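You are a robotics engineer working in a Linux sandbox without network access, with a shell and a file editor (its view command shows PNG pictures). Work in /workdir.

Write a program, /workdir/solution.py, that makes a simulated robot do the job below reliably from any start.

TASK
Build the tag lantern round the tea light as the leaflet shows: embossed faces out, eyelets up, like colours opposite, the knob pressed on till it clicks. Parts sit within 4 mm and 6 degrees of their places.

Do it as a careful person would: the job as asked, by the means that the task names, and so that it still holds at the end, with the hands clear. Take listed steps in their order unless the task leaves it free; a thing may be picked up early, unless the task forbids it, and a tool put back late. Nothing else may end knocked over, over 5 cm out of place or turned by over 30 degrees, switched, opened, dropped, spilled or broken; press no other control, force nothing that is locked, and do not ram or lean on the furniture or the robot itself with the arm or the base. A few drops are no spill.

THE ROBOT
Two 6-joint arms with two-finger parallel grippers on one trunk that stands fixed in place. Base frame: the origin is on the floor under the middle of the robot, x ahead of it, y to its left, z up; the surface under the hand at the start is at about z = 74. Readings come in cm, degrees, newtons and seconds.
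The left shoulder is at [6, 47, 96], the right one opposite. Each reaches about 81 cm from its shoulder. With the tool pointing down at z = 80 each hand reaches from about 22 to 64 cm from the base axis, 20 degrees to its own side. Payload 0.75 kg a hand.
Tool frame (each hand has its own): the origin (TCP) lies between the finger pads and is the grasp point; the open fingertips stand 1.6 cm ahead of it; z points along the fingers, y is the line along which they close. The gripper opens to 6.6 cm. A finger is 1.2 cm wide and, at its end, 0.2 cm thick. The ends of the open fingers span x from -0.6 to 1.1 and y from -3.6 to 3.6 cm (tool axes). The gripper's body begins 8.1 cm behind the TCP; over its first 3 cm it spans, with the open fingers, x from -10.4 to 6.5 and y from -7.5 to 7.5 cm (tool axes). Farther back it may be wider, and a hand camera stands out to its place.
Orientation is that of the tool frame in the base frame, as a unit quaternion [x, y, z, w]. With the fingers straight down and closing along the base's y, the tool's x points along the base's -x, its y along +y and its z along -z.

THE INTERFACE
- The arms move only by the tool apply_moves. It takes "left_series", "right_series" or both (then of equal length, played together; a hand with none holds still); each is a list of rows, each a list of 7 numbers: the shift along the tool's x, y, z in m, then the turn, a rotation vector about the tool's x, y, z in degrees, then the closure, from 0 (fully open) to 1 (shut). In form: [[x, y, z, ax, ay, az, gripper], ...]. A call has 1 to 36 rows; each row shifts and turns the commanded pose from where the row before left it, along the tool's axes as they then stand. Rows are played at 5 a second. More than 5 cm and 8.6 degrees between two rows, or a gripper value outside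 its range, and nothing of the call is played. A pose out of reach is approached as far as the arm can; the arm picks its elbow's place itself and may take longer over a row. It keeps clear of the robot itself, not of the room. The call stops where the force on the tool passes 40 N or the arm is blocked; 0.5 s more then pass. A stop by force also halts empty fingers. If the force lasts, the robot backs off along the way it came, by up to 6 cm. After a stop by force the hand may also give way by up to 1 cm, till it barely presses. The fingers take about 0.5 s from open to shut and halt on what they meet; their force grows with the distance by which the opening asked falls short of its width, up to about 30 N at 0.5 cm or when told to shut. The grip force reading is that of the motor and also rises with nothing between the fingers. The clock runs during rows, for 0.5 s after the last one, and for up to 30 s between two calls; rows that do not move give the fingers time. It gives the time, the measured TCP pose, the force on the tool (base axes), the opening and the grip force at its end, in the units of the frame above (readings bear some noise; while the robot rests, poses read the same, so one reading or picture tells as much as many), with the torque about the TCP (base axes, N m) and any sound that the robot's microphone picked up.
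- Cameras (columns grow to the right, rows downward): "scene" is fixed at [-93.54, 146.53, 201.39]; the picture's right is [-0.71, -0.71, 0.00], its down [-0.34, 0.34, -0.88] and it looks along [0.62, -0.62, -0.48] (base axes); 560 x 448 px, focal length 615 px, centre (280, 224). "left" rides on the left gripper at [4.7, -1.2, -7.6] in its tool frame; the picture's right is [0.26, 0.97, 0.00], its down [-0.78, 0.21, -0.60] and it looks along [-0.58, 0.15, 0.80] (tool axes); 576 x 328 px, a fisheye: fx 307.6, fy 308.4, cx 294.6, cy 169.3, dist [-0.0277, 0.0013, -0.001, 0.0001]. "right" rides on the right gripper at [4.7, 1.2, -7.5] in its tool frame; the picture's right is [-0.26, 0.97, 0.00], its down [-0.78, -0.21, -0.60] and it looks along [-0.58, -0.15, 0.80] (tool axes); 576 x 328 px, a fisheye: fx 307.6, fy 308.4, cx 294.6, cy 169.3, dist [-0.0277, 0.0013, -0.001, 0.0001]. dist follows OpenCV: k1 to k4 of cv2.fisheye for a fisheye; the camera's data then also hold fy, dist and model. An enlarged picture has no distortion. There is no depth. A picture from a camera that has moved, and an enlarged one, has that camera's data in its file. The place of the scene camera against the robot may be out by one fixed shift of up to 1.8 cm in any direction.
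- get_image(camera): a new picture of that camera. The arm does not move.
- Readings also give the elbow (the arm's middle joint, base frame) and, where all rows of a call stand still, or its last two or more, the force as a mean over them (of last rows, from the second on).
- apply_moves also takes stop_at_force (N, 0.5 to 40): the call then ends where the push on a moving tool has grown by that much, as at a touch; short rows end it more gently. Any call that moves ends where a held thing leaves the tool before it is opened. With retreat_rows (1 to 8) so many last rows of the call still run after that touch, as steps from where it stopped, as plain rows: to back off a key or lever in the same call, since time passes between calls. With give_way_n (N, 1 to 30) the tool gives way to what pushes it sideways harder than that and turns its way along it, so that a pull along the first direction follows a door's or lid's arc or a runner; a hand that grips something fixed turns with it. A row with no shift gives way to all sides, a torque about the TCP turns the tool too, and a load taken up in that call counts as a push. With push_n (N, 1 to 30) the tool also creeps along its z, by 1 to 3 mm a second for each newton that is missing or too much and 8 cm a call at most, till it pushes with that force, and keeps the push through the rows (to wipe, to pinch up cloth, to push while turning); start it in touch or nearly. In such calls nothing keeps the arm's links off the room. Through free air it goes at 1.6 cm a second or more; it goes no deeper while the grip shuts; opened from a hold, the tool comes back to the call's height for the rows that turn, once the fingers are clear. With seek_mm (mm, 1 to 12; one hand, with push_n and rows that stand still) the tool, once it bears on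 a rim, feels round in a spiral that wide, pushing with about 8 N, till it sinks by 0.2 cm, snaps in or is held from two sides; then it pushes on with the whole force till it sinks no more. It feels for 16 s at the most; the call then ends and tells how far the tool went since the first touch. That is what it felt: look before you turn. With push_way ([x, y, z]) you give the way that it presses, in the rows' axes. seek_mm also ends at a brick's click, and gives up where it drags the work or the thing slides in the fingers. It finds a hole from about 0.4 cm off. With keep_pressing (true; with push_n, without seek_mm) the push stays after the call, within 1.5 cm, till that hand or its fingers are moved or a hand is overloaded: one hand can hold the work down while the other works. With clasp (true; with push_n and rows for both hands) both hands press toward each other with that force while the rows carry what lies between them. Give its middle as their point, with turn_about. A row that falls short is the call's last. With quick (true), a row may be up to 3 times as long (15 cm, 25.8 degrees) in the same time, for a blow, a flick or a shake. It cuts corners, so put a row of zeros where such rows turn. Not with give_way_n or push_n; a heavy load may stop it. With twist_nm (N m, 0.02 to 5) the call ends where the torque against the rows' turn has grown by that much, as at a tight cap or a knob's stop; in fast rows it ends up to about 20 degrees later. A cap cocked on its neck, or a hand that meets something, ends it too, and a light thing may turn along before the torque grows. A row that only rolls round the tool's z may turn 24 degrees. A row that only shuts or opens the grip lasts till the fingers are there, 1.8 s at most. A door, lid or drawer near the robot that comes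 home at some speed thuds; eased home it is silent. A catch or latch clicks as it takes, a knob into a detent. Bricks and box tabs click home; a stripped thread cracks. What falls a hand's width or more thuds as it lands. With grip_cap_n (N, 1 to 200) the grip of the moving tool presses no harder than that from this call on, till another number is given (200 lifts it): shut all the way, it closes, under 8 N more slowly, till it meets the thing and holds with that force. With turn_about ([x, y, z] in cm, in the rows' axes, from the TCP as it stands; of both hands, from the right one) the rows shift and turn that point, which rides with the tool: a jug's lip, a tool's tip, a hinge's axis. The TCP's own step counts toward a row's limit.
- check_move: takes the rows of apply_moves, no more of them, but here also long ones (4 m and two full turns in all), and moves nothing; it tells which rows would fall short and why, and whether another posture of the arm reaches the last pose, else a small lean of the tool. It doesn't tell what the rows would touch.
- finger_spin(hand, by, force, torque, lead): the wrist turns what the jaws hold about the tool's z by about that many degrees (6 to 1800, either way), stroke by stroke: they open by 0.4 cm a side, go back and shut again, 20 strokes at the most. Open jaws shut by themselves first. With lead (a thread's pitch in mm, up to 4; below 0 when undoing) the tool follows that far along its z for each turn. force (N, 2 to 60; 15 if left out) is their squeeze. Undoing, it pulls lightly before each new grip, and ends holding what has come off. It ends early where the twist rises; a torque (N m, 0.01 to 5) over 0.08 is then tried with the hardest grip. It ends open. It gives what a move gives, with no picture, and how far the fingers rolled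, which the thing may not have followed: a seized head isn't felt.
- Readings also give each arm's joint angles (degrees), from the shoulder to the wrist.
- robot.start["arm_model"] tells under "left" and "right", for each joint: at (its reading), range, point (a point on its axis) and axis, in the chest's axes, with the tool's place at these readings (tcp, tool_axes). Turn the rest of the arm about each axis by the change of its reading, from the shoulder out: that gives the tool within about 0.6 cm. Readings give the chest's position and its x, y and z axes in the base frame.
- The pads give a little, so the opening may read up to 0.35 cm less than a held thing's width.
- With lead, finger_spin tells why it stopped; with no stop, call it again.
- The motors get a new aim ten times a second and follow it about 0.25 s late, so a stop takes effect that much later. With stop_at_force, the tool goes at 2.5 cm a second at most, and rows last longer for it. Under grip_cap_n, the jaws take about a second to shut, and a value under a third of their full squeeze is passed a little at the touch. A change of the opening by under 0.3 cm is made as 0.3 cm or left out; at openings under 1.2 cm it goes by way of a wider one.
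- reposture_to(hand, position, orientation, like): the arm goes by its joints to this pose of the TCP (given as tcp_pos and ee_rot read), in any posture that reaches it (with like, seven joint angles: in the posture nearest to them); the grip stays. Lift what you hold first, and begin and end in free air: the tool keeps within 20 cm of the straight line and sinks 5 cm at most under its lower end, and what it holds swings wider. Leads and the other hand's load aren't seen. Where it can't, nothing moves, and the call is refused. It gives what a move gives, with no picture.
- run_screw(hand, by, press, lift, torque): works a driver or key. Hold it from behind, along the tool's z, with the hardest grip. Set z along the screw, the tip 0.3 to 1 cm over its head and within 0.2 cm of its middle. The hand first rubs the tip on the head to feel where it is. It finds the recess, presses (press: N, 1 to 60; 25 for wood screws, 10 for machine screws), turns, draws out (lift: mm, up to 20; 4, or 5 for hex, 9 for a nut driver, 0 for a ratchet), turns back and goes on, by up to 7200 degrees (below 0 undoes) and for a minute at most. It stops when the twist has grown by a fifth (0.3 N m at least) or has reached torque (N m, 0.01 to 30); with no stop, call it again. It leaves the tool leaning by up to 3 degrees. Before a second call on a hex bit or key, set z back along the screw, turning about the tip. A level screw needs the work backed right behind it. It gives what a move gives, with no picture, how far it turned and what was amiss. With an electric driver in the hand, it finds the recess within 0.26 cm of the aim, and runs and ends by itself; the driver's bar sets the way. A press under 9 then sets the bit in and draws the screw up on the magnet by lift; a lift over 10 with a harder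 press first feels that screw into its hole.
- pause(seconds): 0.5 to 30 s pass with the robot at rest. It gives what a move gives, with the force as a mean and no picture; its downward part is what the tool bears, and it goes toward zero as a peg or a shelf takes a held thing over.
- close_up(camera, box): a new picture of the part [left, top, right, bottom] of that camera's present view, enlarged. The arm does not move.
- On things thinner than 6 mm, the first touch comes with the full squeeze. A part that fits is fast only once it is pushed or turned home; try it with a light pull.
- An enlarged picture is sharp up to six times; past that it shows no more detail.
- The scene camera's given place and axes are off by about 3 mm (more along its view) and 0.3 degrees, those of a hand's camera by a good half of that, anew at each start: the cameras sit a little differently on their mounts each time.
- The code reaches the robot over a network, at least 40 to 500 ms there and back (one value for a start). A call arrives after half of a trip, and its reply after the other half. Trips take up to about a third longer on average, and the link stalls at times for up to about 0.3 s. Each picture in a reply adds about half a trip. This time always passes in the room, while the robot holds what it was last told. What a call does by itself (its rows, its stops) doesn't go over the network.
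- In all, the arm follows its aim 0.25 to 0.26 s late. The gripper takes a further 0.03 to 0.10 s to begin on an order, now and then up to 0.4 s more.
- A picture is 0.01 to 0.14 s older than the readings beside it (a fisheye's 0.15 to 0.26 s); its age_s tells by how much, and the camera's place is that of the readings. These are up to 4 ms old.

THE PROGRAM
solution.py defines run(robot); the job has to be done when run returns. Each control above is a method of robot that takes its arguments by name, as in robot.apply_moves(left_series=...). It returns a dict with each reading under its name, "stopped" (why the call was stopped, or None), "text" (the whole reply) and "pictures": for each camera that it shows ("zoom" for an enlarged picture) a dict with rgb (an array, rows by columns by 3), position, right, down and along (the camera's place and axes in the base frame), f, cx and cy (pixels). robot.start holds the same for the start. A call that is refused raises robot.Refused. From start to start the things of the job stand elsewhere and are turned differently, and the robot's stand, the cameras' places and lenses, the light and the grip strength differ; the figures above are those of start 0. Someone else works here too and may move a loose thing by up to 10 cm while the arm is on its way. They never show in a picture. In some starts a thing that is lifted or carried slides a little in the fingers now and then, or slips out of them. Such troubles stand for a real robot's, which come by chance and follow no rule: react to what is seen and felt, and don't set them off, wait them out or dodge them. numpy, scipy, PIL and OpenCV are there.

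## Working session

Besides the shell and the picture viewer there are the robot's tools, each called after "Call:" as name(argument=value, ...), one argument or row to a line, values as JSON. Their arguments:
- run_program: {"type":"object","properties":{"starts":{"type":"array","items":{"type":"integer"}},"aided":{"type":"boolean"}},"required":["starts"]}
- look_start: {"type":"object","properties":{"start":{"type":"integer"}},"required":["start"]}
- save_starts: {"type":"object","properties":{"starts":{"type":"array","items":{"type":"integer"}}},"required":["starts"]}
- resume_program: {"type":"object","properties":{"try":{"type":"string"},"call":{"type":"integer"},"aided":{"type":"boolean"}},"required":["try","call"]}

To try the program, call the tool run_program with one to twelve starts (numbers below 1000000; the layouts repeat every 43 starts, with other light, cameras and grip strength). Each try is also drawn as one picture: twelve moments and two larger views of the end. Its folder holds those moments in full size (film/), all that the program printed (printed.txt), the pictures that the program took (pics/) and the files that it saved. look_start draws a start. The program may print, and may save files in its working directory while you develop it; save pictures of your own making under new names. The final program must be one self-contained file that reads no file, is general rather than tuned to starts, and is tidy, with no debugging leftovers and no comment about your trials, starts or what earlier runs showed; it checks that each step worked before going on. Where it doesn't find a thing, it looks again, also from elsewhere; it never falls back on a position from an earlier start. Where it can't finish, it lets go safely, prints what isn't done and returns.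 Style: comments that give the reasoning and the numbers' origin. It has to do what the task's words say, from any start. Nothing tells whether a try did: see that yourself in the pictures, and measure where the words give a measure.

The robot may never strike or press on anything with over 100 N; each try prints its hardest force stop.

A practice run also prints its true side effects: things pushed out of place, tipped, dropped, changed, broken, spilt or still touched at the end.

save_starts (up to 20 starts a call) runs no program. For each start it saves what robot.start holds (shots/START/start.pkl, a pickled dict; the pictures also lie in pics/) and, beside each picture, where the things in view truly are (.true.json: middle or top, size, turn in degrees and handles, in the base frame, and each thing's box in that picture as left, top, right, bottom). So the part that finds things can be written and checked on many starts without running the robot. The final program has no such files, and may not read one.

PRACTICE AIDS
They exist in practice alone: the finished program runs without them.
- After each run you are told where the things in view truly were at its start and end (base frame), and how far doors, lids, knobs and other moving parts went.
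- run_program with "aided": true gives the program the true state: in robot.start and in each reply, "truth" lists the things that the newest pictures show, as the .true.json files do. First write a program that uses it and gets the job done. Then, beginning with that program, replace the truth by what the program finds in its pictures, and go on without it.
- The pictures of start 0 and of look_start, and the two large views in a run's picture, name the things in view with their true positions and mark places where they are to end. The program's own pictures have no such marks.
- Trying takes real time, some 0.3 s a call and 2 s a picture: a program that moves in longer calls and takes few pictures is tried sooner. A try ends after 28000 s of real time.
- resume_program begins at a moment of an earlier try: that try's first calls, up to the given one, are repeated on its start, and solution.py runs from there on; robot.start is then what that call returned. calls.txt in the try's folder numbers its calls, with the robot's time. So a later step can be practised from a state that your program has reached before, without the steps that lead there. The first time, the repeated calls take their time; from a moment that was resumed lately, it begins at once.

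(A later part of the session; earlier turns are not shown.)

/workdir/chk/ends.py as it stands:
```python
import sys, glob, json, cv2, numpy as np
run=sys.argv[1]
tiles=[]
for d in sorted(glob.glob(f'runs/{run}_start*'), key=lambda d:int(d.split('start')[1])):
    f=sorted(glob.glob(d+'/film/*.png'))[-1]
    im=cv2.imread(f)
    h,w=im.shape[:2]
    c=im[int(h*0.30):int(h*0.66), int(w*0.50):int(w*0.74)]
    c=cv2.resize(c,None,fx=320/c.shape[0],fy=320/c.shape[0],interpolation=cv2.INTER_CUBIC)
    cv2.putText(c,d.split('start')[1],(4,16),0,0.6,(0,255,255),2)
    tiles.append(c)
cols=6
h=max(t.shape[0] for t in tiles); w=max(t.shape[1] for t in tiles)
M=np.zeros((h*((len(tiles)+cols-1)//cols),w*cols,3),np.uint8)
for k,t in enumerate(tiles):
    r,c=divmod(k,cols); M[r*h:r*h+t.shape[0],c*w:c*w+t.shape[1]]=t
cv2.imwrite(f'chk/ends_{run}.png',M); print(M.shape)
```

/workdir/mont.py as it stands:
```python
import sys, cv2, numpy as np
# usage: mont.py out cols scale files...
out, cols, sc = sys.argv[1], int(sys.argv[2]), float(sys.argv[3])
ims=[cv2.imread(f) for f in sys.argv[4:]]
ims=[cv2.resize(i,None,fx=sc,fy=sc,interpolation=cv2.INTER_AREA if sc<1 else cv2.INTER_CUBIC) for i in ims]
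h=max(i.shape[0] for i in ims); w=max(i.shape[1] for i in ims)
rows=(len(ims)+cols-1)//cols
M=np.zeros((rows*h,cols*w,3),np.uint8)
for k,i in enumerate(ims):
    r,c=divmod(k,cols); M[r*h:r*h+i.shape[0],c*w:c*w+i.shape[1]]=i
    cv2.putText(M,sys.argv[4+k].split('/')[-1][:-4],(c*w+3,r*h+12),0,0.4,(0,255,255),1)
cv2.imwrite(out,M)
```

Call:
run_program(
  starts=[684,685,686,687,688,689,690,691,692,693,694,695],
)

```text
start 684: the program ran to its end; ended at 1434 s after 814 calls; force stops 0; side effects: none; picture: runs/076_start684/film.png
truly, at the start (base frame, cm): lantern foot middle [47.0, 2.3, 75.1], turned -7.0 degrees; battery tea light middle [36.4, 15.1, 76.6], turned -149.0 degrees; grooved post middle [51.1, 34.5, 81.5], turned -98.0 degrees; grooved post middle [50.3, 28.5, 81.5], turned -98.0 degrees; grooved post middle [49.4, 22.6, 81.5], turned -98.0 degrees; grooved post middle [48.6, 16.6, 81.5], turned -98.0 degrees; pink pierced tag middle [44.0, -23.0, 80.2], turned -90.0 degrees; teal pierced tag middle [44.0, -34.0, 80.2], turned -90.0 degrees; pink pierced tag middle [50.0, -34.0, 80.2], turned -90.0 degrees; teal pierced tag middle [50.0, -23.0, 80.2], turned -90.0 degrees; lantern top frame middle [43.1, 40.0, 75.6], turned 118.0 degrees; copper roof middle [31.8, -13.9, 77.0], turned 2.0 degrees; roof knob middle [35.7, -46.9, 75.0], turned 180.0 degrees; lantern tag board middle [40.0, -28.5, 75.5], turned -90.0 degrees; lantern post board middle [41.4, 26.8, 75.1], turned -98.0 degrees; lantern leaflet middle [71.2, 4.4, 87.3], turned -84.0 degrees
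truly, at the end (base frame, cm): lantern foot middle [34.9, -6.2, 75.1], turned 10.0 degrees; grooved post middle [31.2, -3.6, 81.3], turned -170.0 degrees; grooved post middle [37.4, -2.5, 81.3], turned -170.0 degrees; grooved post middle [32.3, -9.8, 81.3], turned -170.0 degrees; grooved post middle [38.6, -8.7, 81.3], turned -170.0 degrees; pink pierced tag middle [35.4, -9.3, 81.6], turned 9.0 degrees; teal pierced tag middle [31.7, -6.7, 81.6], turned -80.0 degrees; lantern top frame middle [34.9, -6.1, 87.7], turned 9.0 degrees; copper roof middle [34.9, -6.2, 90.0], turned -81.0 degrees; roof knob middle [34.9, -6.2, 92.9], turned -161.0 degrees; lantern tag board middle [39.7, -28.5, 75.5], turned -90.0 degrees; lantern post board middle [41.0, 26.7, 75.1], turned -99.0 degrees
The lantern is built.

start 685: the program ran to its end; ended at 1116 s after 683 calls; force stops 0; side effects: none; picture: runs/076_start685/film.png
truly, at the start (base frame, cm): lantern foot middle [47.3, -4.5, 75.1], turned 146.0 degrees; battery tea light middle [47.5, 22.7, 76.6], turned -26.0 degrees; grooved post middle [58.5, 33.4, 81.5], turned -98.0 degrees; grooved post middle [57.7, 27.4, 81.5], turned -98.0 degrees; grooved post middle [56.8, 21.5, 81.5], turned -98.0 degrees; grooved post middle [56.0, 15.6, 81.5], turned -98.0 degrees; pink pierced tag middle [49.0, -23.0, 80.2], turned -90.0 degrees; teal pierced tag middle [49.0, -34.0, 80.2], turned -90.0 degrees; pink pierced tag middle [55.0, -34.0, 80.2], turned -90.0 degrees; teal pierced tag middle [55.0, -23.0, 80.2], turned -90.0 degrees; lantern top frame middle [47.5, 40.5, 75.5], turned 111.0 degrees; copper roof middle [30.6, -26.4, 77.1], turned 154.0 degrees; roof knob middle [42.3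, -33.0, 75.9], turned 117.0 degrees; lantern tag board middle [45.0, -28.5, 75.5], turned -90.0 degrees; inking leaflet middle [68.1, 91.0, 85.3], turned -90.0 degrees
truly, at the end (base frame, cm): lantern foot middle [35.2, -6.0, 75.1], turned -171.0 degrees; grooved post middle [31.6, -3.4, 81.3], turned -171.0 degrees; grooved post middle [37.8, -2.4, 81.3], turned -171.0 degrees; grooved post middle [32.6, -9.6, 81.3], turned -170.0 degrees; grooved post middle [38.9, -8.6, 81.3], turned -171.0 degrees; teal pierced tag middle [35.8, -9.1, 81.6], turned 9.0 degrees; pink pierced tag middle [32.1, -6.5, 81.6], turned -81.0 degrees; teal pierced tag middle [34.7, -2.9, 81.6], turned -170.0 degrees; lantern top frame middle [35.2, -6.0, 87.7], turned -171.0 degrees; copper roof middle [35.2, -6.0, 90.0], turned -80.0 degrees; roof knob middle [35.2, -6.0, 92.9], turned 154.0 degrees; lantern tag board middle [44.9, -28.5, 75.5], turned -90.0 degrees; lantern post board middle [48.7, 25.7, 75.1], turned -98.0 degrees
The lantern is built.

start 686: the program ran to its end; ended at 1231 s after 706 calls; force stops 0; side effects: none; picture: runs/076_start686/film.png
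truly, at the start (base frame, cm): lantern foot middle [38.2, -5.5, 75.1], turned -31.0 degrees; battery tea light middle [41.7, 13.4, 76.6], turned -118.0 degrees; grooved post middle [53.2, 30.7, 81.5], turned -75.0 degrees; grooved post middle [54.8, 24.9, 81.5], turned -75.0 degrees; grooved post middle [56.3, 19.1, 81.5], turned -75.0 degrees; grooved post middle [57.8, 13.3, 81.5], turned -75.0 degrees; pink pierced tag middle [46.5, -21.8, 80.2], turned -88.0 degrees; teal pierced tag middle [46.9, -32.8, 80.2], turned -88.0 degrees; pink pierced tag middle [52.8, -32.6, 80.2], turned -88.0 degrees; teal pierced tag middle [52.4, -21.6, 80.2], turned -88.0 degrees; lantern top frame middle [38.0, 30.2, 75.6], turned -80.0 degrees; copper roof middle [34.9, -28.7, 77.5], turned 84.0 degrees; roof knob middle [47.1, -42.4, 75.1], turned -34.0 degrees; lantern tag board middle [42.7, -27.4, 75.5], turned -88.0 degrees; inking leaflet middle [68.1, 91.0, 85.3], turned -90.0 degrees
truly, at the end (base frame, cm): lantern foot middle [35.0, -6.2, 75.1], turned 9.0 degrees; grooved post middle [31.4, -3.6, 81.3], turned -171.0 degrees; grooved post middle [37.7, -2.6, 81.3], turned -171.0 degrees; grooved post middle [32.4, -9.8, 81.3], turned -171.0 degrees; grooved post middle [38.6, -8.9, 81.3], turned -171.0 degrees; teal pierced tag middle [35.6, -9.4, 81.6], turned 9.0 degrees; pink pierced tag middle [31.9, -6.7, 81.6], turned -82.0 degrees; teal pierced tag middle [34.6, -3.1, 81.6], turned -171.0 degrees; lantern top frame middle [35.1, -6.3, 87.7], turned 99.0 degrees; copper roof middle [35.1, -6.2, 90.0], turned 99.0 degrees; roof knob middle [35.1, -6.2, 92.9], turned -144.0 degrees; lantern tag board middle [42.2, -27.5, 75.5], turned -88.0 degrees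; lantern post board middle [47.2, 19.8, 75.1], turned -75.0 degrees
frame: the frame has slipped out of the fingers; trying again
The lantern is built.

start 687: the program ran to its end; ended at 1263 s after 707 calls; force stops 0; side effects: none; picture: runs/076_start687/film.png
truly, at the start (base frame, cm): lantern foot middle [51.3, -8.1, 75.1], turned -70.0 degrees; battery tea light middle [35.0, 13.9, 76.6], turned -128.0 degrees; grooved post middle [52.9, 28.0, 81.5], turned -95.0 degrees; grooved post middle [52.4, 22.0, 81.5], turned -95.0 degrees; grooved post middle [51.8, 16.0, 81.5], turned -95.0 degrees; grooved post middle [51.3, 10.1, 81.5], turned -95.0 degrees; pink pierced tag middle [49.6, -27.2, 80.2], turned -90.0 degrees; teal pierced tag middle [49.6, -38.2, 80.2], turned -90.0 degrees; pink pierced tag middle [55.6, -38.2, 80.2], turned -90.0 degrees; teal pierced tag middle [55.6, -27.2, 80.2], turned -90.0 degrees; lantern top frame middle [41.4, 27.9, 75.9], turned -105.0 degrees; copper roof middle [31.0, -20.7, 77.1], turned -21.0 degrees; roof knob middle [45.6, -43.3, 75.9], turned 35.0 degrees; lantern tag board middle [45.6, -32.7, 75.5], turned -90.0 degrees; lantern post board middle [43.6, 19.8, 75.1], turned -95.0 degrees
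truly, at the end (base frame, cm): lantern foot middle [35.5, -5.9, 75.1], turned -80.0 degrees; battery tea light middle [35.6, -5.9, 77.5], turned -118.0 degrees; grooved post middle [31.8, -3.4, 81.3], turned -170.0 degrees; grooved post middle [38.1, -2.2, 81.3], turned -170.0 degrees; grooved post middle [32.9, -9.6, 81.3], turned -170.0 degrees; grooved post middle [39.2, -8.5, 81.3], turned -170.0 degrees; teal pierced tag middle [36.1, -9.0, 81.6], turned 10.0 degrees; pink pierced tag middle [32.4, -6.5, 81.6], turned -80.0 degrees; teal pierced tag middle [34.9, -2.8, 81.6], turned -170.0 degrees; lantern top frame middle [35.5, -5.9, 87.7], turned 10.0 degrees; copper roof middle [35.5, -6.0, 90.0], turned 10.0 degrees; roof knob middle [35.5, -6.0, 92.9], turned 71.0 degrees; lantern tag board middle [45.3, -32.7, 75.5], turned -91.0 degrees; lantern post board middle [43.3, 19.8, 75.1], turned -96.0 degrees
The lantern is built.

start 688: the program ran to its end; ended at 1068 s after 784 calls; force stops 0; side effects: none; picture: runs/076_start688/film.png
truly, at the start (base frame, cm): lantern foot middle [44.9, -7.2, 75.1], turned 161.0 degrees; battery tea light middle [33.1, 18.2, 76.6], turned -55.0 degrees; grooved post middle [55.2, 28.2, 81.5], turned -96.0 degrees; grooved post middle [54.5, 22.2, 81.5], turned -96.0 degrees; grooved post middle [53.9, 16.3, 81.5], turned -96.0 degrees; grooved post middle [53.2, 10.3, 81.5], turned -96.0 degrees; pink pierced tag middle [49.0, -28.0, 80.2], turned -90.0 degrees; teal pierced tag middle [49.0, -39.0, 80.2], turned -90.0 degrees; pink pierced tag middle [55.0, -39.0, 80.2], turned -90.0 degrees; teal pierced tag middle [55.0, -28.0, 80.2], turned -90.0 degrees; lantern top frame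 middle [44.7, 21.8, 75.8], turned 118.0 degrees; copper roof middle [41.0, -21.5, 77.4], turned 121.0 degrees; roof knob middle [52.1, -34.2, 75.9], turned -27.0 degrees; lantern post board middle [45.8, 20.2, 75.1], turned -96.0 degrees; lantern tag board middle [45.0, -33.5, 75.5], turned -90.0 degrees
truly, at the end (base frame, cm): lantern foot middle [36.6, -5.5, 75.1], turned -170.0 degrees; battery tea light middle [36.7, -5.6, 77.5], turned -56.0 degrees; grooved post middle [32.9, -3.0, 81.3], turned -170.0 degrees; grooved post middle [39.2, -1.9, 81.3], turned -170.0 degrees; grooved post middle [34.0, -9.2, 81.3], turned -170.0 degrees; grooved post middle [40.3, -8.1, 81.3], turned -170.0 degrees; teal pierced tag middle [37.2, -8.6, 81.6], turned 10.0 degrees; pink pierced tag middle [33.5, -6.1, 81.6], turned -80.0 degrees; teal pierced tag middle [36.1, -2.5, 81.6], turned -170.0 degrees; lantern top frame middle [36.6, -5.6, 87.7], turned 100.0 degrees; copper roof middle [36.7, -5.7, 90.0], turned 100.0 degrees; roof knob middle [36.7, -5.7, 92.9], turned 9.0 degrees; lantern tag board middle [44.5, -33.5, 75.5], turned -91.0 degrees; lantern post board middle [45.4, 20.2, 75.1], turned -97.0 degrees
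The lantern is built.

start 689: the program ran to its end; ended at 1047 s after 701 calls; force stops 0; side effects: none; picture: runs/076_start689/film.png
truly, at the start (base frame, cm): lantern foot middle [50.5, 1.0, 75.1], turned -37.0 degrees; battery tea light middle [51.9, 12.2, 76.3], turned 124.0 degrees; grooved post middle [63.2, 34.4, 81.5], turned -96.0 degrees; grooved post middle [62.6, 28.4, 81.5], turned -96.0 degrees; grooved post middle [62.0, 22.4, 81.5], turned -96.0 degrees; grooved post middle [61.5, 16.5, 81.5], turned -96.0 degrees; pink pierced tag middle [54.0, -23.0, 80.2], turned -90.0 degrees; teal pierced tag middle [54.0, -34.0, 80.2], turned -90.0 degrees; pink pierced tag middle [60.0, -34.0, 80.2], turned -90.0 degrees; teal pierced tag middle [60.0, -23.0, 80.2], turned -90.0 degrees; lantern top frame middle [48.7, 34.3, 76.1], turned 45.0 degrees; copper roof middle [47.6, -16.9, 77.5], turned -84.0 degrees; roof knob middle [47.5, -43.1, 75.1], turned 137.0 degrees; lantern tag board middle [50.0, -28.5, 75.5], turned -90.0 degrees
truly, at the end (base frame, cm): lantern foot middle [37.0, -6.4, 75.1], turned -79.0 degrees; grooved post middle [33.3, -3.9, 81.3], turned -168.0 degrees; grooved post middle [39.5, -2.7, 81.3], turned -169.0 degrees; grooved post middle [34.5, -10.1, 81.3], turned -168.0 degrees; grooved post middle [40.8, -8.8, 81.3], turned -169.0 degrees; teal pierced tag middle [37.7, -9.4, 81.6], turned 11.0 degrees; pink pierced tag middle [33.9, -7.0, 81.6], turned -79.0 degrees; lantern top frame middle [37.1, -6.4, 87.7], turned -79.0 degrees; copper roof middle [37.1, -6.5, 90.0], turned -79.0 degrees; roof knob middle [37.1, -6.5, 92.9], turned -118.0 degrees; lantern tag board middle [49.6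, -28.5, 75.5], turned -91.0 degrees; lantern post board middle [53.6, 26.2, 75.1], turned -96.0 degrees
The lantern is built.

start 690: the program ran to its end; ended at 1387 s after 785 calls; force stops 0; side effects: none; picture: runs/076_start690/film.png
truly, at the start (base frame, cm): lantern foot middle [51.3, 2.6, 75.1], turned -148.0 degrees; battery tea light middle [39.8, 12.5, 76.3], turned 160.0 degrees; grooved post middle [53.5, 35.5, 81.5], turned -90.0 degrees; grooved post middle [53.5, 29.5, 81.5], turned -90.0 degrees; grooved post middle [53.5, 23.5, 81.5], turned -90.0 degrees; grooved post middle [53.5, 17.5, 81.5], turned -90.0 degrees; pink pierced tag middle [48.7, -20.9, 80.2], turned -85.0 degrees; teal pierced tag middle [49.7, -31.8, 80.2], turned -85.0 degrees; pink pierced tag middle [55.7, -31.3, 80.2], turned -85.0 degrees; teal pierced tag middle [54.7, -20.4, 80.2], turned -85.0 degrees; lantern top frame middle [46.8, 29.5, 75.8], turned -88.0 degrees; copper roof middle [34.1, -16.1, 77.5], turned -107.0 degrees; roof knob middle [44.0, -43.1, 75.1], turned 13.0 degrees; lantern tag board middle [45.2, -26.7, 75.5], turned -85.0 degrees; lantern post board middle [45.0, 26.5, 75.1], turned -90.0 degrees
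truly, at the end (base frame, cm): lantern foot middle [35.7, -6.6, 75.1], turned -170.0 degrees; grooved post middle [32.0, -4.0, 81.3], turned -170.0 degrees; grooved post middle [38.2, -2.9, 81.3], turned -170.0 degrees; grooved post middle [33.1, -10.3, 81.3], turned -169.0 degrees; grooved post middle [39.4, -9.1, 81.3], turned -169.0 degrees; teal pierced tag middle [36.3, -9.7, 81.6], turned 10.0 degrees; pink pierced tag middle [32.6, -7.2, 81.6], turned -80.0 degrees; teal pierced tag middle [35.1, -3.5, 81.6], turned -170.0 degrees; lantern top frame middle [35.7, -6.6, 87.7], turned -169.0 degrees; copper roof middle [35.8, -6.7, 90.0], turned -169.0 degrees; roof knob middle [35.8, -6.7, 92.9], turned 53.0 degrees; lantern post board middle [44.4, 26.3, 75.1], turned -90.0 degrees; lantern tag board middle [44.6, -26.8, 75.5], turned -85.0 degrees
knob: the knob isn't where it should be; trying again
The lantern is built.

start 691: the program ran to its end; ended at 1271 s after 757 calls; force stops 0; side effects: none; picture: runs/076_start691/film.png
truly, at the start (base frame, cm): lantern foot middle [49.8, -6.7, 75.1], turned 95.0 degrees; battery tea light middle [48.3, 18.5, 76.6], turned 117.0 degrees; grooved post middle [54.1, 34.1, 81.5], turned -76.0 degrees; grooved post middle [55.5, 28.3, 81.5], turned -76.0 degrees; grooved post middle [56.9, 22.5, 81.5], turned -76.0 degrees; grooved post middle [58.3, 16.6, 81.5], turned -76.0 degrees; pink pierced tag middle [48.8, -22.1, 80.2], turned -88.0 degrees; teal pierced tag middle [49.2, -33.1, 80.2], turned -88.0 degrees; pink pierced tag middle [55.2, -32.9, 80.2], turned -88.0 degrees; teal pierced tag middle [54.8, -21.9, 80.2], turned -88.0 degrees; lantern top frame middle [38.5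, 35.4, 75.4], turned -70.0 degrees; copper roof middle [30.8, -33.3, 77.2], turned -139.0 degrees; roof knob middle [40.9, -31.8, 75.9], turned -100.0 degrees; lantern tag board middle [45.0, -27.7, 75.5], turned -88.0 degrees; lantern post board middle [48.0, 23.4, 75.1], turned -76.0 degrees
truly, at the end (base frame, cm): lantern foot middle [34.8, -5.4, 75.1], turned 102.0 degrees; grooved post middle [31.1, -3.0, 81.3], turned -168.0 degrees; grooved post middle [37.3, -1.7, 81.3], turned -168.0 degrees; grooved post middle [32.4, -9.2, 81.3], turned -168.0 degrees; grooved post middle [38.6, -7.9, 81.3], turned -168.0 degrees; teal pierced tag middle [35.5, -8.5, 81.6], turned 12.0 degrees; pink pierced tag middle [31.8, -6.1, 81.6], turned -78.0 degrees; teal pierced tag middle [34.1, -2.3, 81.6], turned -168.0 degrees; lantern top frame middle [34.8, -5.4, 87.7], turned 12.0 degrees; copper roof middle [34.9, -5.4, 90.0], turned -78.0 degrees; roof knob middle [34.9, -5.4, 92.9], turned -61.0 degrees; lantern tag board middle [44.8, -27.8, 75.5], turned -88.0 degrees; lantern post board middle [47.8, 23.2, 75.1], turned -77.0 degrees
The lantern is built.

start 692: the program ran to its end; ended at 1009 s after 686 calls; force stops 0; side effects: none; picture: runs/076_start692/film.png
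truly, at the start (base frame, cm): lantern foot middle [50.0, -4.3, 75.1], turned -173.0 degrees; battery tea light middle [34.0, 12.8, 76.3], turned -173.0 degrees; grooved post middle [56.6, 34.2, 81.5], turned -95.0 degrees; grooved post middle [56.2, 28.2, 81.5], turned -95.0 degrees; grooved post middle [55.7, 22.2, 81.5], turned -95.0 degrees; grooved post middle [55.2, 16.2, 81.5], turned -95.0 degrees; pink pierced tag middle [48.7, -21.8, 80.2], turned -95.0 degrees; teal pierced tag middle [47.7, -32.8, 80.2], turned -95.0 degrees; pink pierced tag middle [53.7, -33.3, 80.2], turned -95.0 degrees; teal pierced tag middle [54.7, -22.3, 80.2], turned -95.0 degrees; lantern top frame middle [48.5, 31.7, 76.0], turned -24.0 degrees; copper roof middle [30.3, -19.5, 77.1], turned -179.0 degrees; roof knob middle [40.0, -29.0, 75.9], turned 149.0 degrees; lantern tag board middle [44.2, -26.9, 75.5], turned -95.0 degrees; lantern post board middle [47.5, 25.9, 75.1], turned -95.0 degrees
truly, at the end (base frame, cm): lantern foot middle [35.4, -5.9, 75.1], turned -170.0 degrees; battery tea light middle [35.4, -5.9, 77.5], turned -170.0 degrees; grooved post middle [31.7, -3.3, 81.3], turned -170.0 degrees; grooved post middle [38.0, -2.2, 81.3], turned -170.0 degrees; grooved post middle [32.8, -9.6, 81.3], turned -170.0 degrees; grooved post middle [39.0, -8.5, 81.3], turned -170.0 degrees; teal pierced tag middle [35.9, -9.1, 81.6], turned 10.0 degrees; pink pierced tag middle [32.2, -6.5, 81.6], turned -80.0 degrees; teal pierced tag middle [34.9, -2.8, 81.6], turned -170.0 degrees; lantern top frame middle [35.4, -5.9, 87.7], turned -80.0 degrees; copper roof middle [35.5, -6.0, 90.0], turned -170.0 degrees; roof knob middle [35.5, -6.0, 92.9], turned 161.0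 degrees; lantern tag board middle [44.0, -26.9, 75.5], turned -95.0 degrees; lantern post board middle [47.2, 25.8, 75.1], turned -95.0 degrees
The lantern is built.

start 693: the program ran to its end; ended at 1270 s after 743 calls; force stops 0; side effects: none; picture: runs/076_start693/film.png
truly, at the start (base frame, cm): lantern foot middle [55.5, -6.5, 75.1], turned 133.0 degrees; battery tea light middle [50.5, 10.0, 76.6], turned -52.0 degrees; grooved post middle [60.8, 28.2, 81.5], turned -89.0 degrees; grooved post middle [60.9, 22.2, 81.5], turned -89.0 degrees; grooved post middle [60.9, 16.2, 81.5], turned -89.0 degrees; grooved post middle [61.0, 10.2, 81.5], turned -89.0 degrees; pink pierced tag middle [54.3, -25.6, 80.2], turned -88.0 degrees; teal pierced tag middle [54.7, -36.6, 80.2], turned -88.0 degrees; pink pierced tag middle [60.7, -36.4, 80.2], turned -88.0 degrees; teal pierced tag middle [60.3, -25.4, 80.2], turned -88.0 degrees; lantern top frame middle [49.1, 28.1, 76.0], turned 152.0 degrees; copper roof middle [37.0, -41.5, 77.3], turned -67.0 degrees; roof knob middle [46.4, -35.5, 75.9], turned 127.0 degrees; lantern tag board middle [50.5, -31.3, 75.5], turned -88.0 degrees
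truly, at the end (base frame, cm): lantern foot middle [38.0, -7.0, 75.1], turned 100.0 degrees; battery tea light middle [38.0, -7.1, 77.5], turned -64.0 degrees; grooved post middle [34.3, -4.5, 81.3], turned -169.0 degrees; grooved post middle [40.5, -3.4, 81.3], turned -170.0 degrees; grooved post middle [35.4, -10.7, 81.3], turned -169.0 degrees; grooved post middle [41.6, -9.6, 81.3], turned -170.0 degrees; teal pierced tag middle [38.5, -10.1, 81.6], turned 10.0 degrees; pink pierced tag middle [34.9, -7.6, 81.6], turned -80.0 degrees; teal pierced tag middle [37.4, -4.0, 81.6], turned -170.0 degrees; lantern top frame middle [38.0, -7.0, 87.7], turned 101.0 degrees; copper roof middle [38.1, -7.1, 90.0], turned -79.0 degrees; roof knob middle [38.1, -7.1, 92.9], turned -165.0 degrees; lantern tag board middle [50.4, -31.3, 75.5], turned -88.0 degrees; lantern post board middle [52.1, 19.1, 75.1], turned -89.0 degrees
The lantern is built.

start 694: the program ran to its end; ended at 1478 s after 779 calls; force stops 0; side effects: none; picture: runs/076_start694/film.png
truly, at the start (base frame, cm): lantern foot middle [44.2, -3.4, 75.1], turned -58.0 degrees; battery tea light middle [39.1, 11.1, 76.6], turned 27.0 degrees; grooved post middle [53.5, 30.5, 81.5], turned -90.0 degrees; grooved post middle [53.5, 24.5, 81.5], turned -90.0 degrees; grooved post middle [53.5, 18.5, 81.5], turned -90.0 degrees; grooved post middle [53.5, 12.5, 81.5], turned -90.0 degrees; pink pierced tag middle [47.4, -24.8, 80.2], turned -87.0 degrees; teal pierced tag middle [47.9, -35.8, 80.2], turned -87.0 degrees; pink pierced tag middle [53.9, -35.5, 80.2], turned -87.0 degrees; teal pierced tag middle [53.4, -24.5, 80.2], turned -87.0 degrees; lantern top frame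 middle [44.8, 25.7, 76.0], turned -20.0 degrees; copper roof middle [37.2, -26.3, 77.6], turned -87.0 degrees; roof knob middle [51.8, -47.2, 75.1], turned -139.0 degrees; lantern tag board middle [43.7, -30.5, 75.5], turned -87.0 degrees; inking leaflet middle [68.1, 86.0, 85.3], turned -90.0 degrees
truly, at the end (base frame, cm): lantern foot middle [35.2, -5.5, 75.1], turned -80.0 degrees; grooved post middle [31.5, -3.0, 81.3], turned -170.0 degrees; grooved post middle [37.8, -1.8, 81.3], turned -170.0 degrees; grooved post middle [32.6, -9.2, 81.3], turned -170.0 degrees; grooved post middle [38.9, -8.1, 81.3], turned -170.0 degrees; teal pierced tag middle [35.8, -8.6, 81.6], turned 10.0 degrees; pink pierced tag middle [32.1, -6.1, 81.6], turned -80.0 degrees; teal pierced tag middle [34.7, -2.4, 81.6], turned -170.0 degrees; lantern top frame middle [35.2, -5.5, 87.7], turned 10.0 degrees; copper roof middle [35.3, -5.5, 90.0], turned 10.0 degrees; roof knob middle [35.3, -5.5, 92.9], turned 171.0 degrees; lantern tag board middle [43.5, -30.6, 75.5], turned -87.0 degrees; lantern post board middle [44.5, 21.5, 75.1], turned -90.0 degrees
The lantern is built.

start 695: the program ran to its end; ended at 1177 s after 808 calls; force stops 0; side effects: none; picture: runs/076_start695/film.png
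truly, at the start (base frame, cm): lantern foot middle [34.9, -2.2, 75.1], turned 35.0 degrees; battery tea light middle [47.2, 12.2, 76.3], turned -179.0 degrees; grooved post middle [48.5, 35.5, 81.5], turned -90.0 degrees; grooved post middle [48.5, 29.5, 81.5], turned -90.0 degrees; grooved post middle [48.5, 23.5, 81.5], turned -90.0 degrees; grooved post middle [48.5, 17.5, 81.5], turned -90.0 degrees; pink pierced tag middle [42.7, -21.2, 80.2], turned -86.0 degrees; teal pierced tag middle [43.4, -32.2, 80.2], turned -86.0 degrees; pink pierced tag middle [49.4, -31.8, 80.2], turned -86.0 degrees; teal pierced tag middle [48.7, -20.8, 80.2], turned -86.0 degrees; lantern top frame middle [41.2, 39.7, 75.5], turned 94.0 degrees; copper roof middle [33.6, -16.3, 77.5], turned 112.0 degrees; roof knob middle [35.1, -29.4, 75.9], turned 141.0 degrees; lantern tag board middle [39.1, -27.0, 75.5], turned -86.0 degrees; lantern post board middle [40.0, 26.5, 75.1], turned -90.0 degrees; lantern leaflet middle [71.4, -2.6, 87.3], turned -76.0 degrees
truly, at the end (base frame, cm): lantern foot middle [34.3, -6.2, 75.1], turned 9.0 degrees; battery tea light middle [34.4, -6.2, 77.5], turned 108.0 degrees; grooved post middle [30.7, -3.5, 81.3], turned -80.0 degrees; grooved post middle [36.9, -2.6, 81.3], turned -171.0 degrees; grooved post middle [31.7, -9.8, 81.3], turned -171.0 degrees; grooved post middle [38.0, -8.8, 81.3], turned -171.0 degrees; teal pierced tag middle [34.9, -9.3, 81.6], turned 10.0 degrees; pink pierced tag middle [31.2, -6.7, 81.6], turned -81.0 degrees; lantern top frame middle [34.3, -6.2, 87.7], turned 9.0 degrees; copper roof middle [34.4, -6.3, 90.0], turned -171.0 degrees; roof knob middle [34.4, -6.3, 92.9], turned 121.0 degrees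; lantern tag board middle [38.8, -27.0, 75.5], turned -87.0 degrees; lantern post board middle [39.9, 26.4, 75.1], turned -90.0 degrees
The lantern is built.
```

```bash
cd /workdir && F="684:34.9,-6.2 685:35.2,-6.0 686:35.0,-6.2 687:35.5,-5.9 688:36.6,-5.5 689:37.0,-6.4 690:35.7,-6.6 691:34.8,-5.4 692:35.4,-5.9 693:38.0,-7.0 694:35.2,-5.5 695:34.3,-6.2"; python chk/last_tag.py 076 $F; python chk/ends.py 076; python mont.py chk/r.png 4 0.75 $(ls runs/076_start686/film/*.png | tail -4) $(ls runs/076_start690/film/*.png | sed -n '1p;10,12p'); cmp solution.py solution_076.py && cmp solution.py runs/076_start695/solution.py && echo same
```

```text
(640, 2040, 3)
same
```

View /workdir/chk/last_076.png

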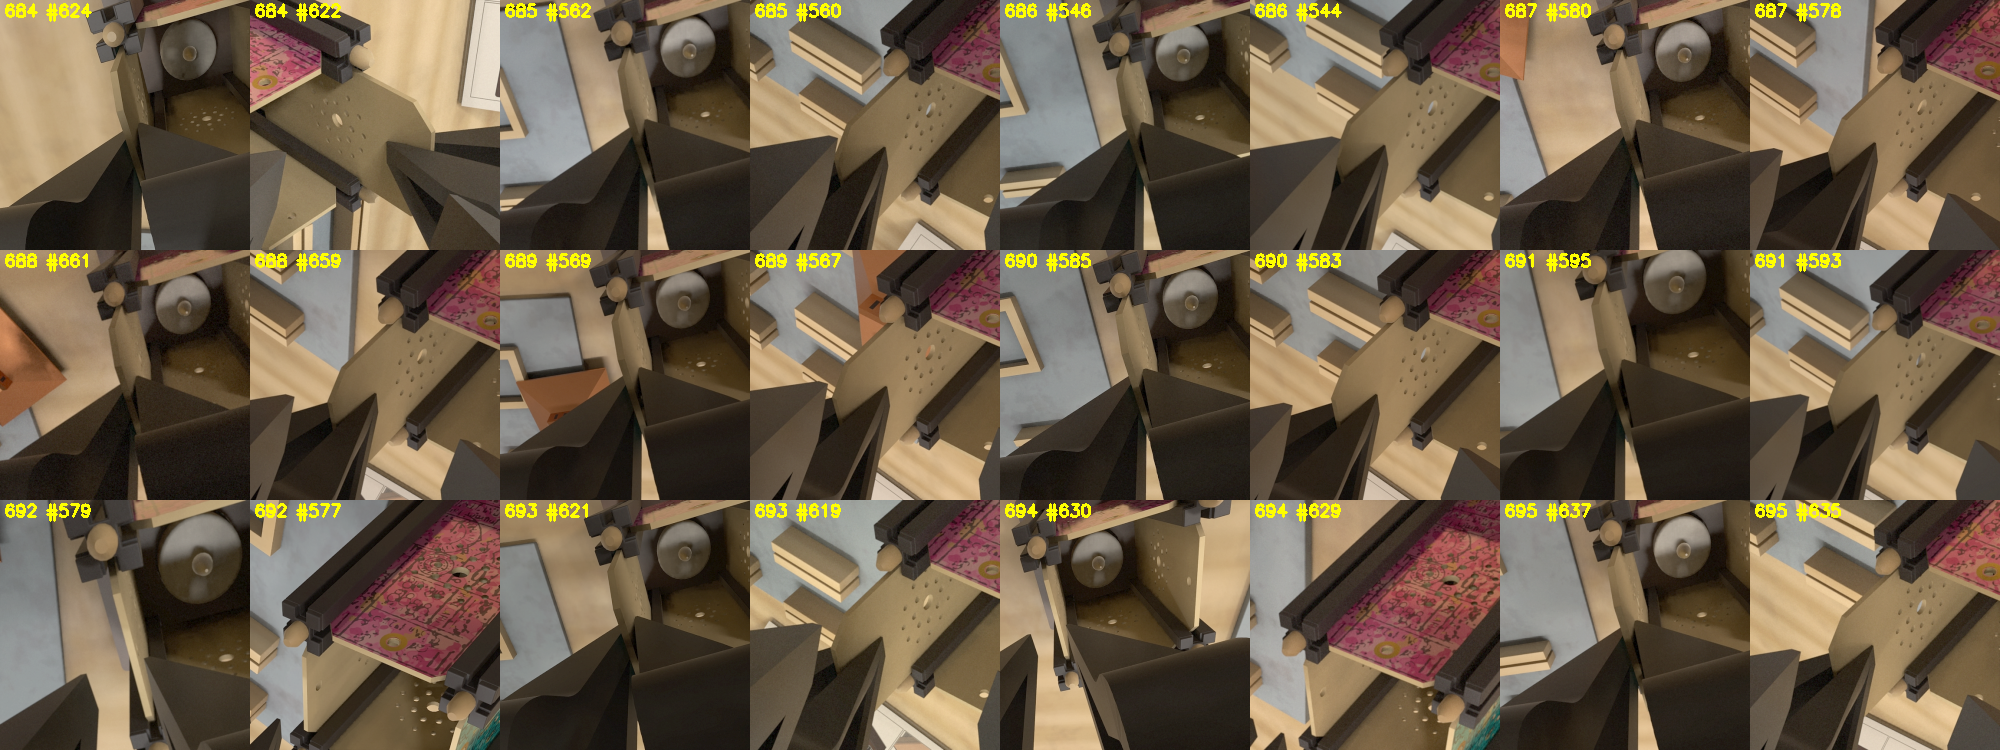

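View /workdir/chk/ends_076.png

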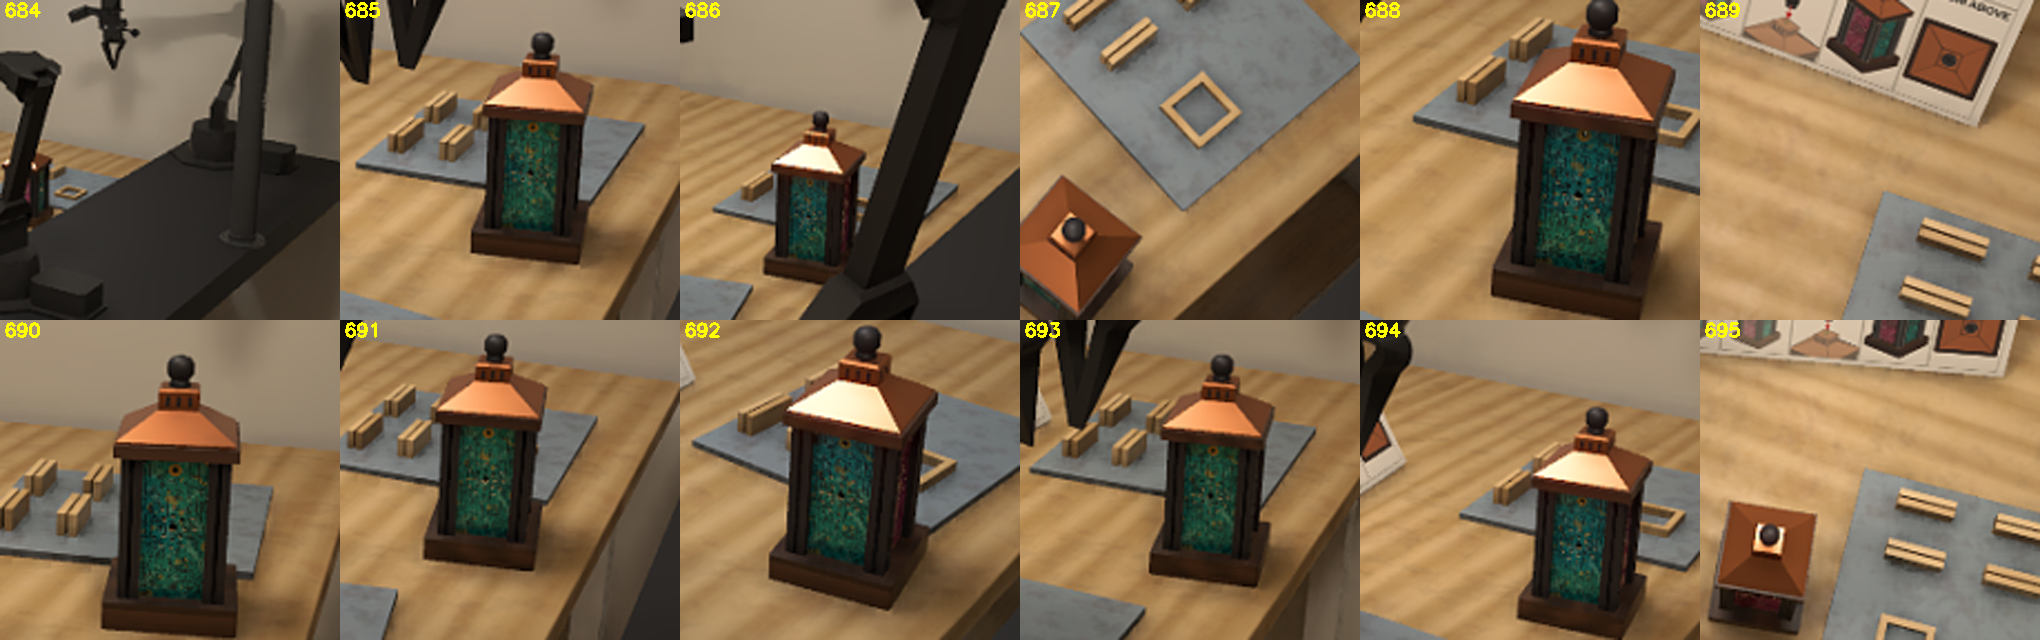

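View /workdir/chk/r.png

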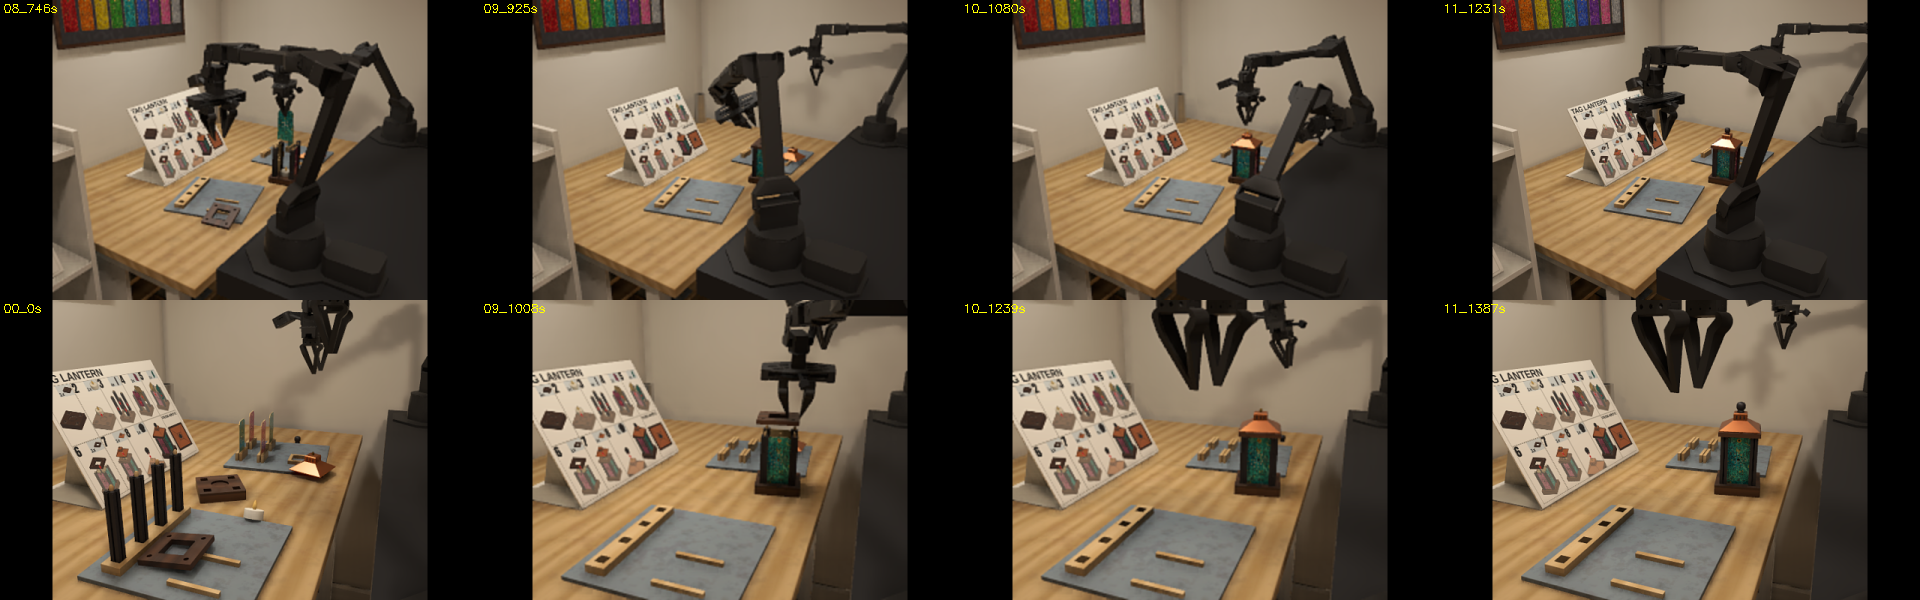

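```bash
cd /workdir && python - <<'EOF'
import cv2, numpy as np
t=[cv2.imread(f'runs/076_start{s}/film.png')[600:] for s in (684,689)]
cv2.imwrite('chk/r.png',np.vstack(t))
EOF
cmp solution.py solution_076.py && head -24 solution.py && tail -32 solution.py
```

```text
"""Builds the tag lantern round the tea light, in the leaflet's order: foot, tea light, four posts,
two pink tags, two teal tags, frame, roof, knob.

The fits are tight (0.6 mm for a tag) and the arms are soft, with readings that are some millimetres
and degrees off. So nothing rests on a reading alone: edge models of the parts are laid on enlarged
pictures, one hand carries a part while the other watches it, and only the last millimetres are gone
blind. The left hand sets tea light, posts and frame; the right hand sets tags, roof and knob.

Sizes of parts, boards and hands are measured from pictures, unless the robot's data give them.
"""
import collections
import contextlib
import functools
import itertools

import cv2
import numpy as np
from scipy.optimize import least_squares
from scipy.spatial import ConvexHull
from scipy.spatial.transform import Rotation

# ======================================================================================
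# Geometry. Lengths are in cm and angles in degrees; a pose is a 4 x 4 matrix.
# ======================================================================================

    def confirm(self, arm, part, seat):
        """Whether the part, let go, sits in its seat: that explains the pictures as well as any pose
        near by, or else the best pose is within 3 mm and 4 degrees of it."""
        other, points, shares = self.other(arm), outline(part), []
        views = self.side_views(other, points) + self.pictures(arm, points)
        Fit(views, self.landmarks, [arm.hand]).run()
        for T, doubt in ((seat.T, JOINTS[part.shape].play), (part.T, (0.25, 0.25, 0.25, 2.5, 2.5, 2.5))):
            part.T, part.doubt = T, np.array(doubt, float)
            Fit(views, [part], [part]).run()
            shares.append(Fit(views, self.landmarks + [part], [part, arm.hand, other.hand]).polish().support(part)[0])
        if max(shares) < 0.35:
            raise Lost(part)
        # Of a tag in its grooves only the top shows well, and that but to 6 mm. One that has
        # missed a groove is 9 mm aside (half a post and half a tag), or wedged 1 cm too high.
        is_tag = part.name == "tag"
        top = pose(TAG_HEIGHT * UP * is_tag)
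        miss = inverse(seat.world @ top) @ part.world @ top
        miss[2, 3] = max(miss[2, 3], 0)  # it can't have sunk into its seat
        askew = max(tilt_of(miss) * (not is_tag), abs(yaw_of(miss)) * (part.shape not in (TEA_LIGHT, KNOB)))
        near = np.linalg.norm(miss[:3, 3]) < 0.3 + 0.35 * is_tag and askew < 4
        return near or shares[0] > max(0.6, 0.95 * shares[1])


def run(robot):
    builder = Builder(robot)
    try:
        builder.build()
        print("The lantern is built.")
    except Exception as trouble:  # whatever it is, the hands must still let go and come clear
        print(f"Stopped: {trouble}. Not done: {', '.join(builder.undone())}.")
    builder.clear_hands()
```

View /workdir/chk/r.png

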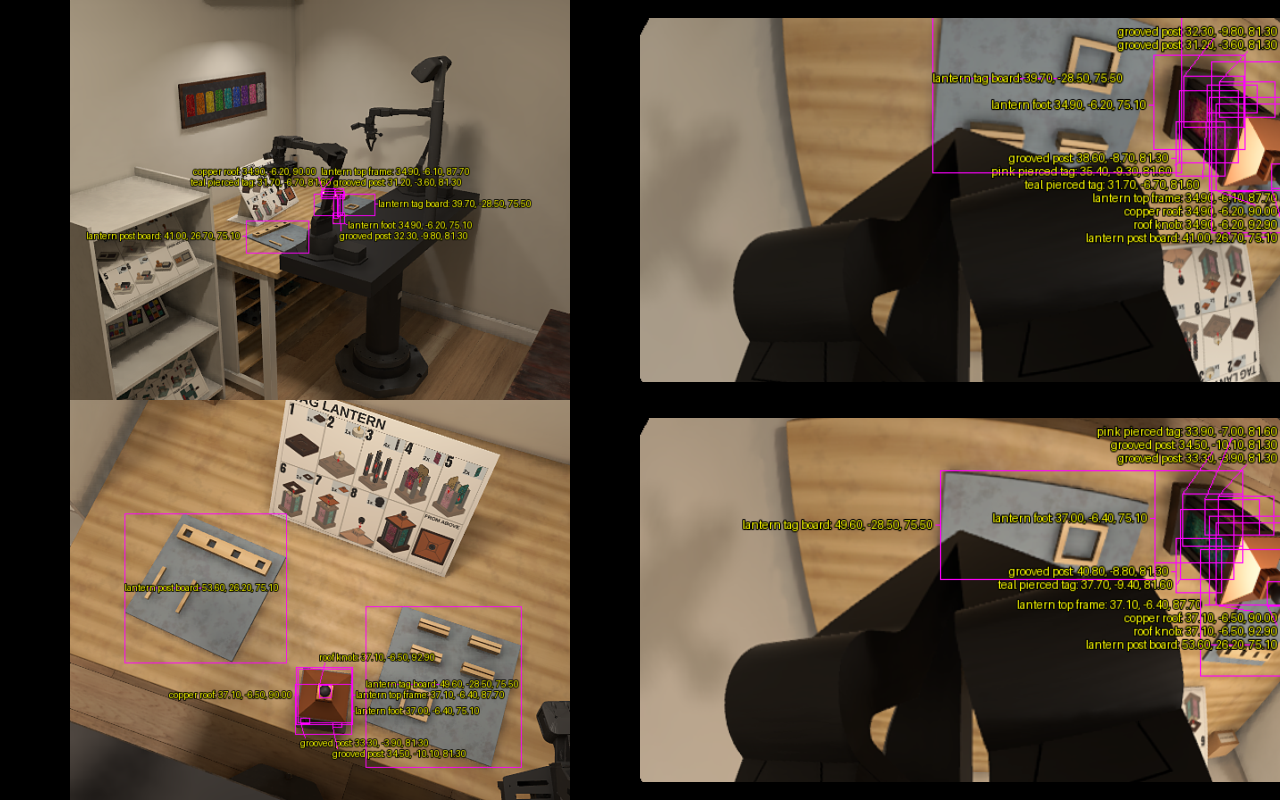

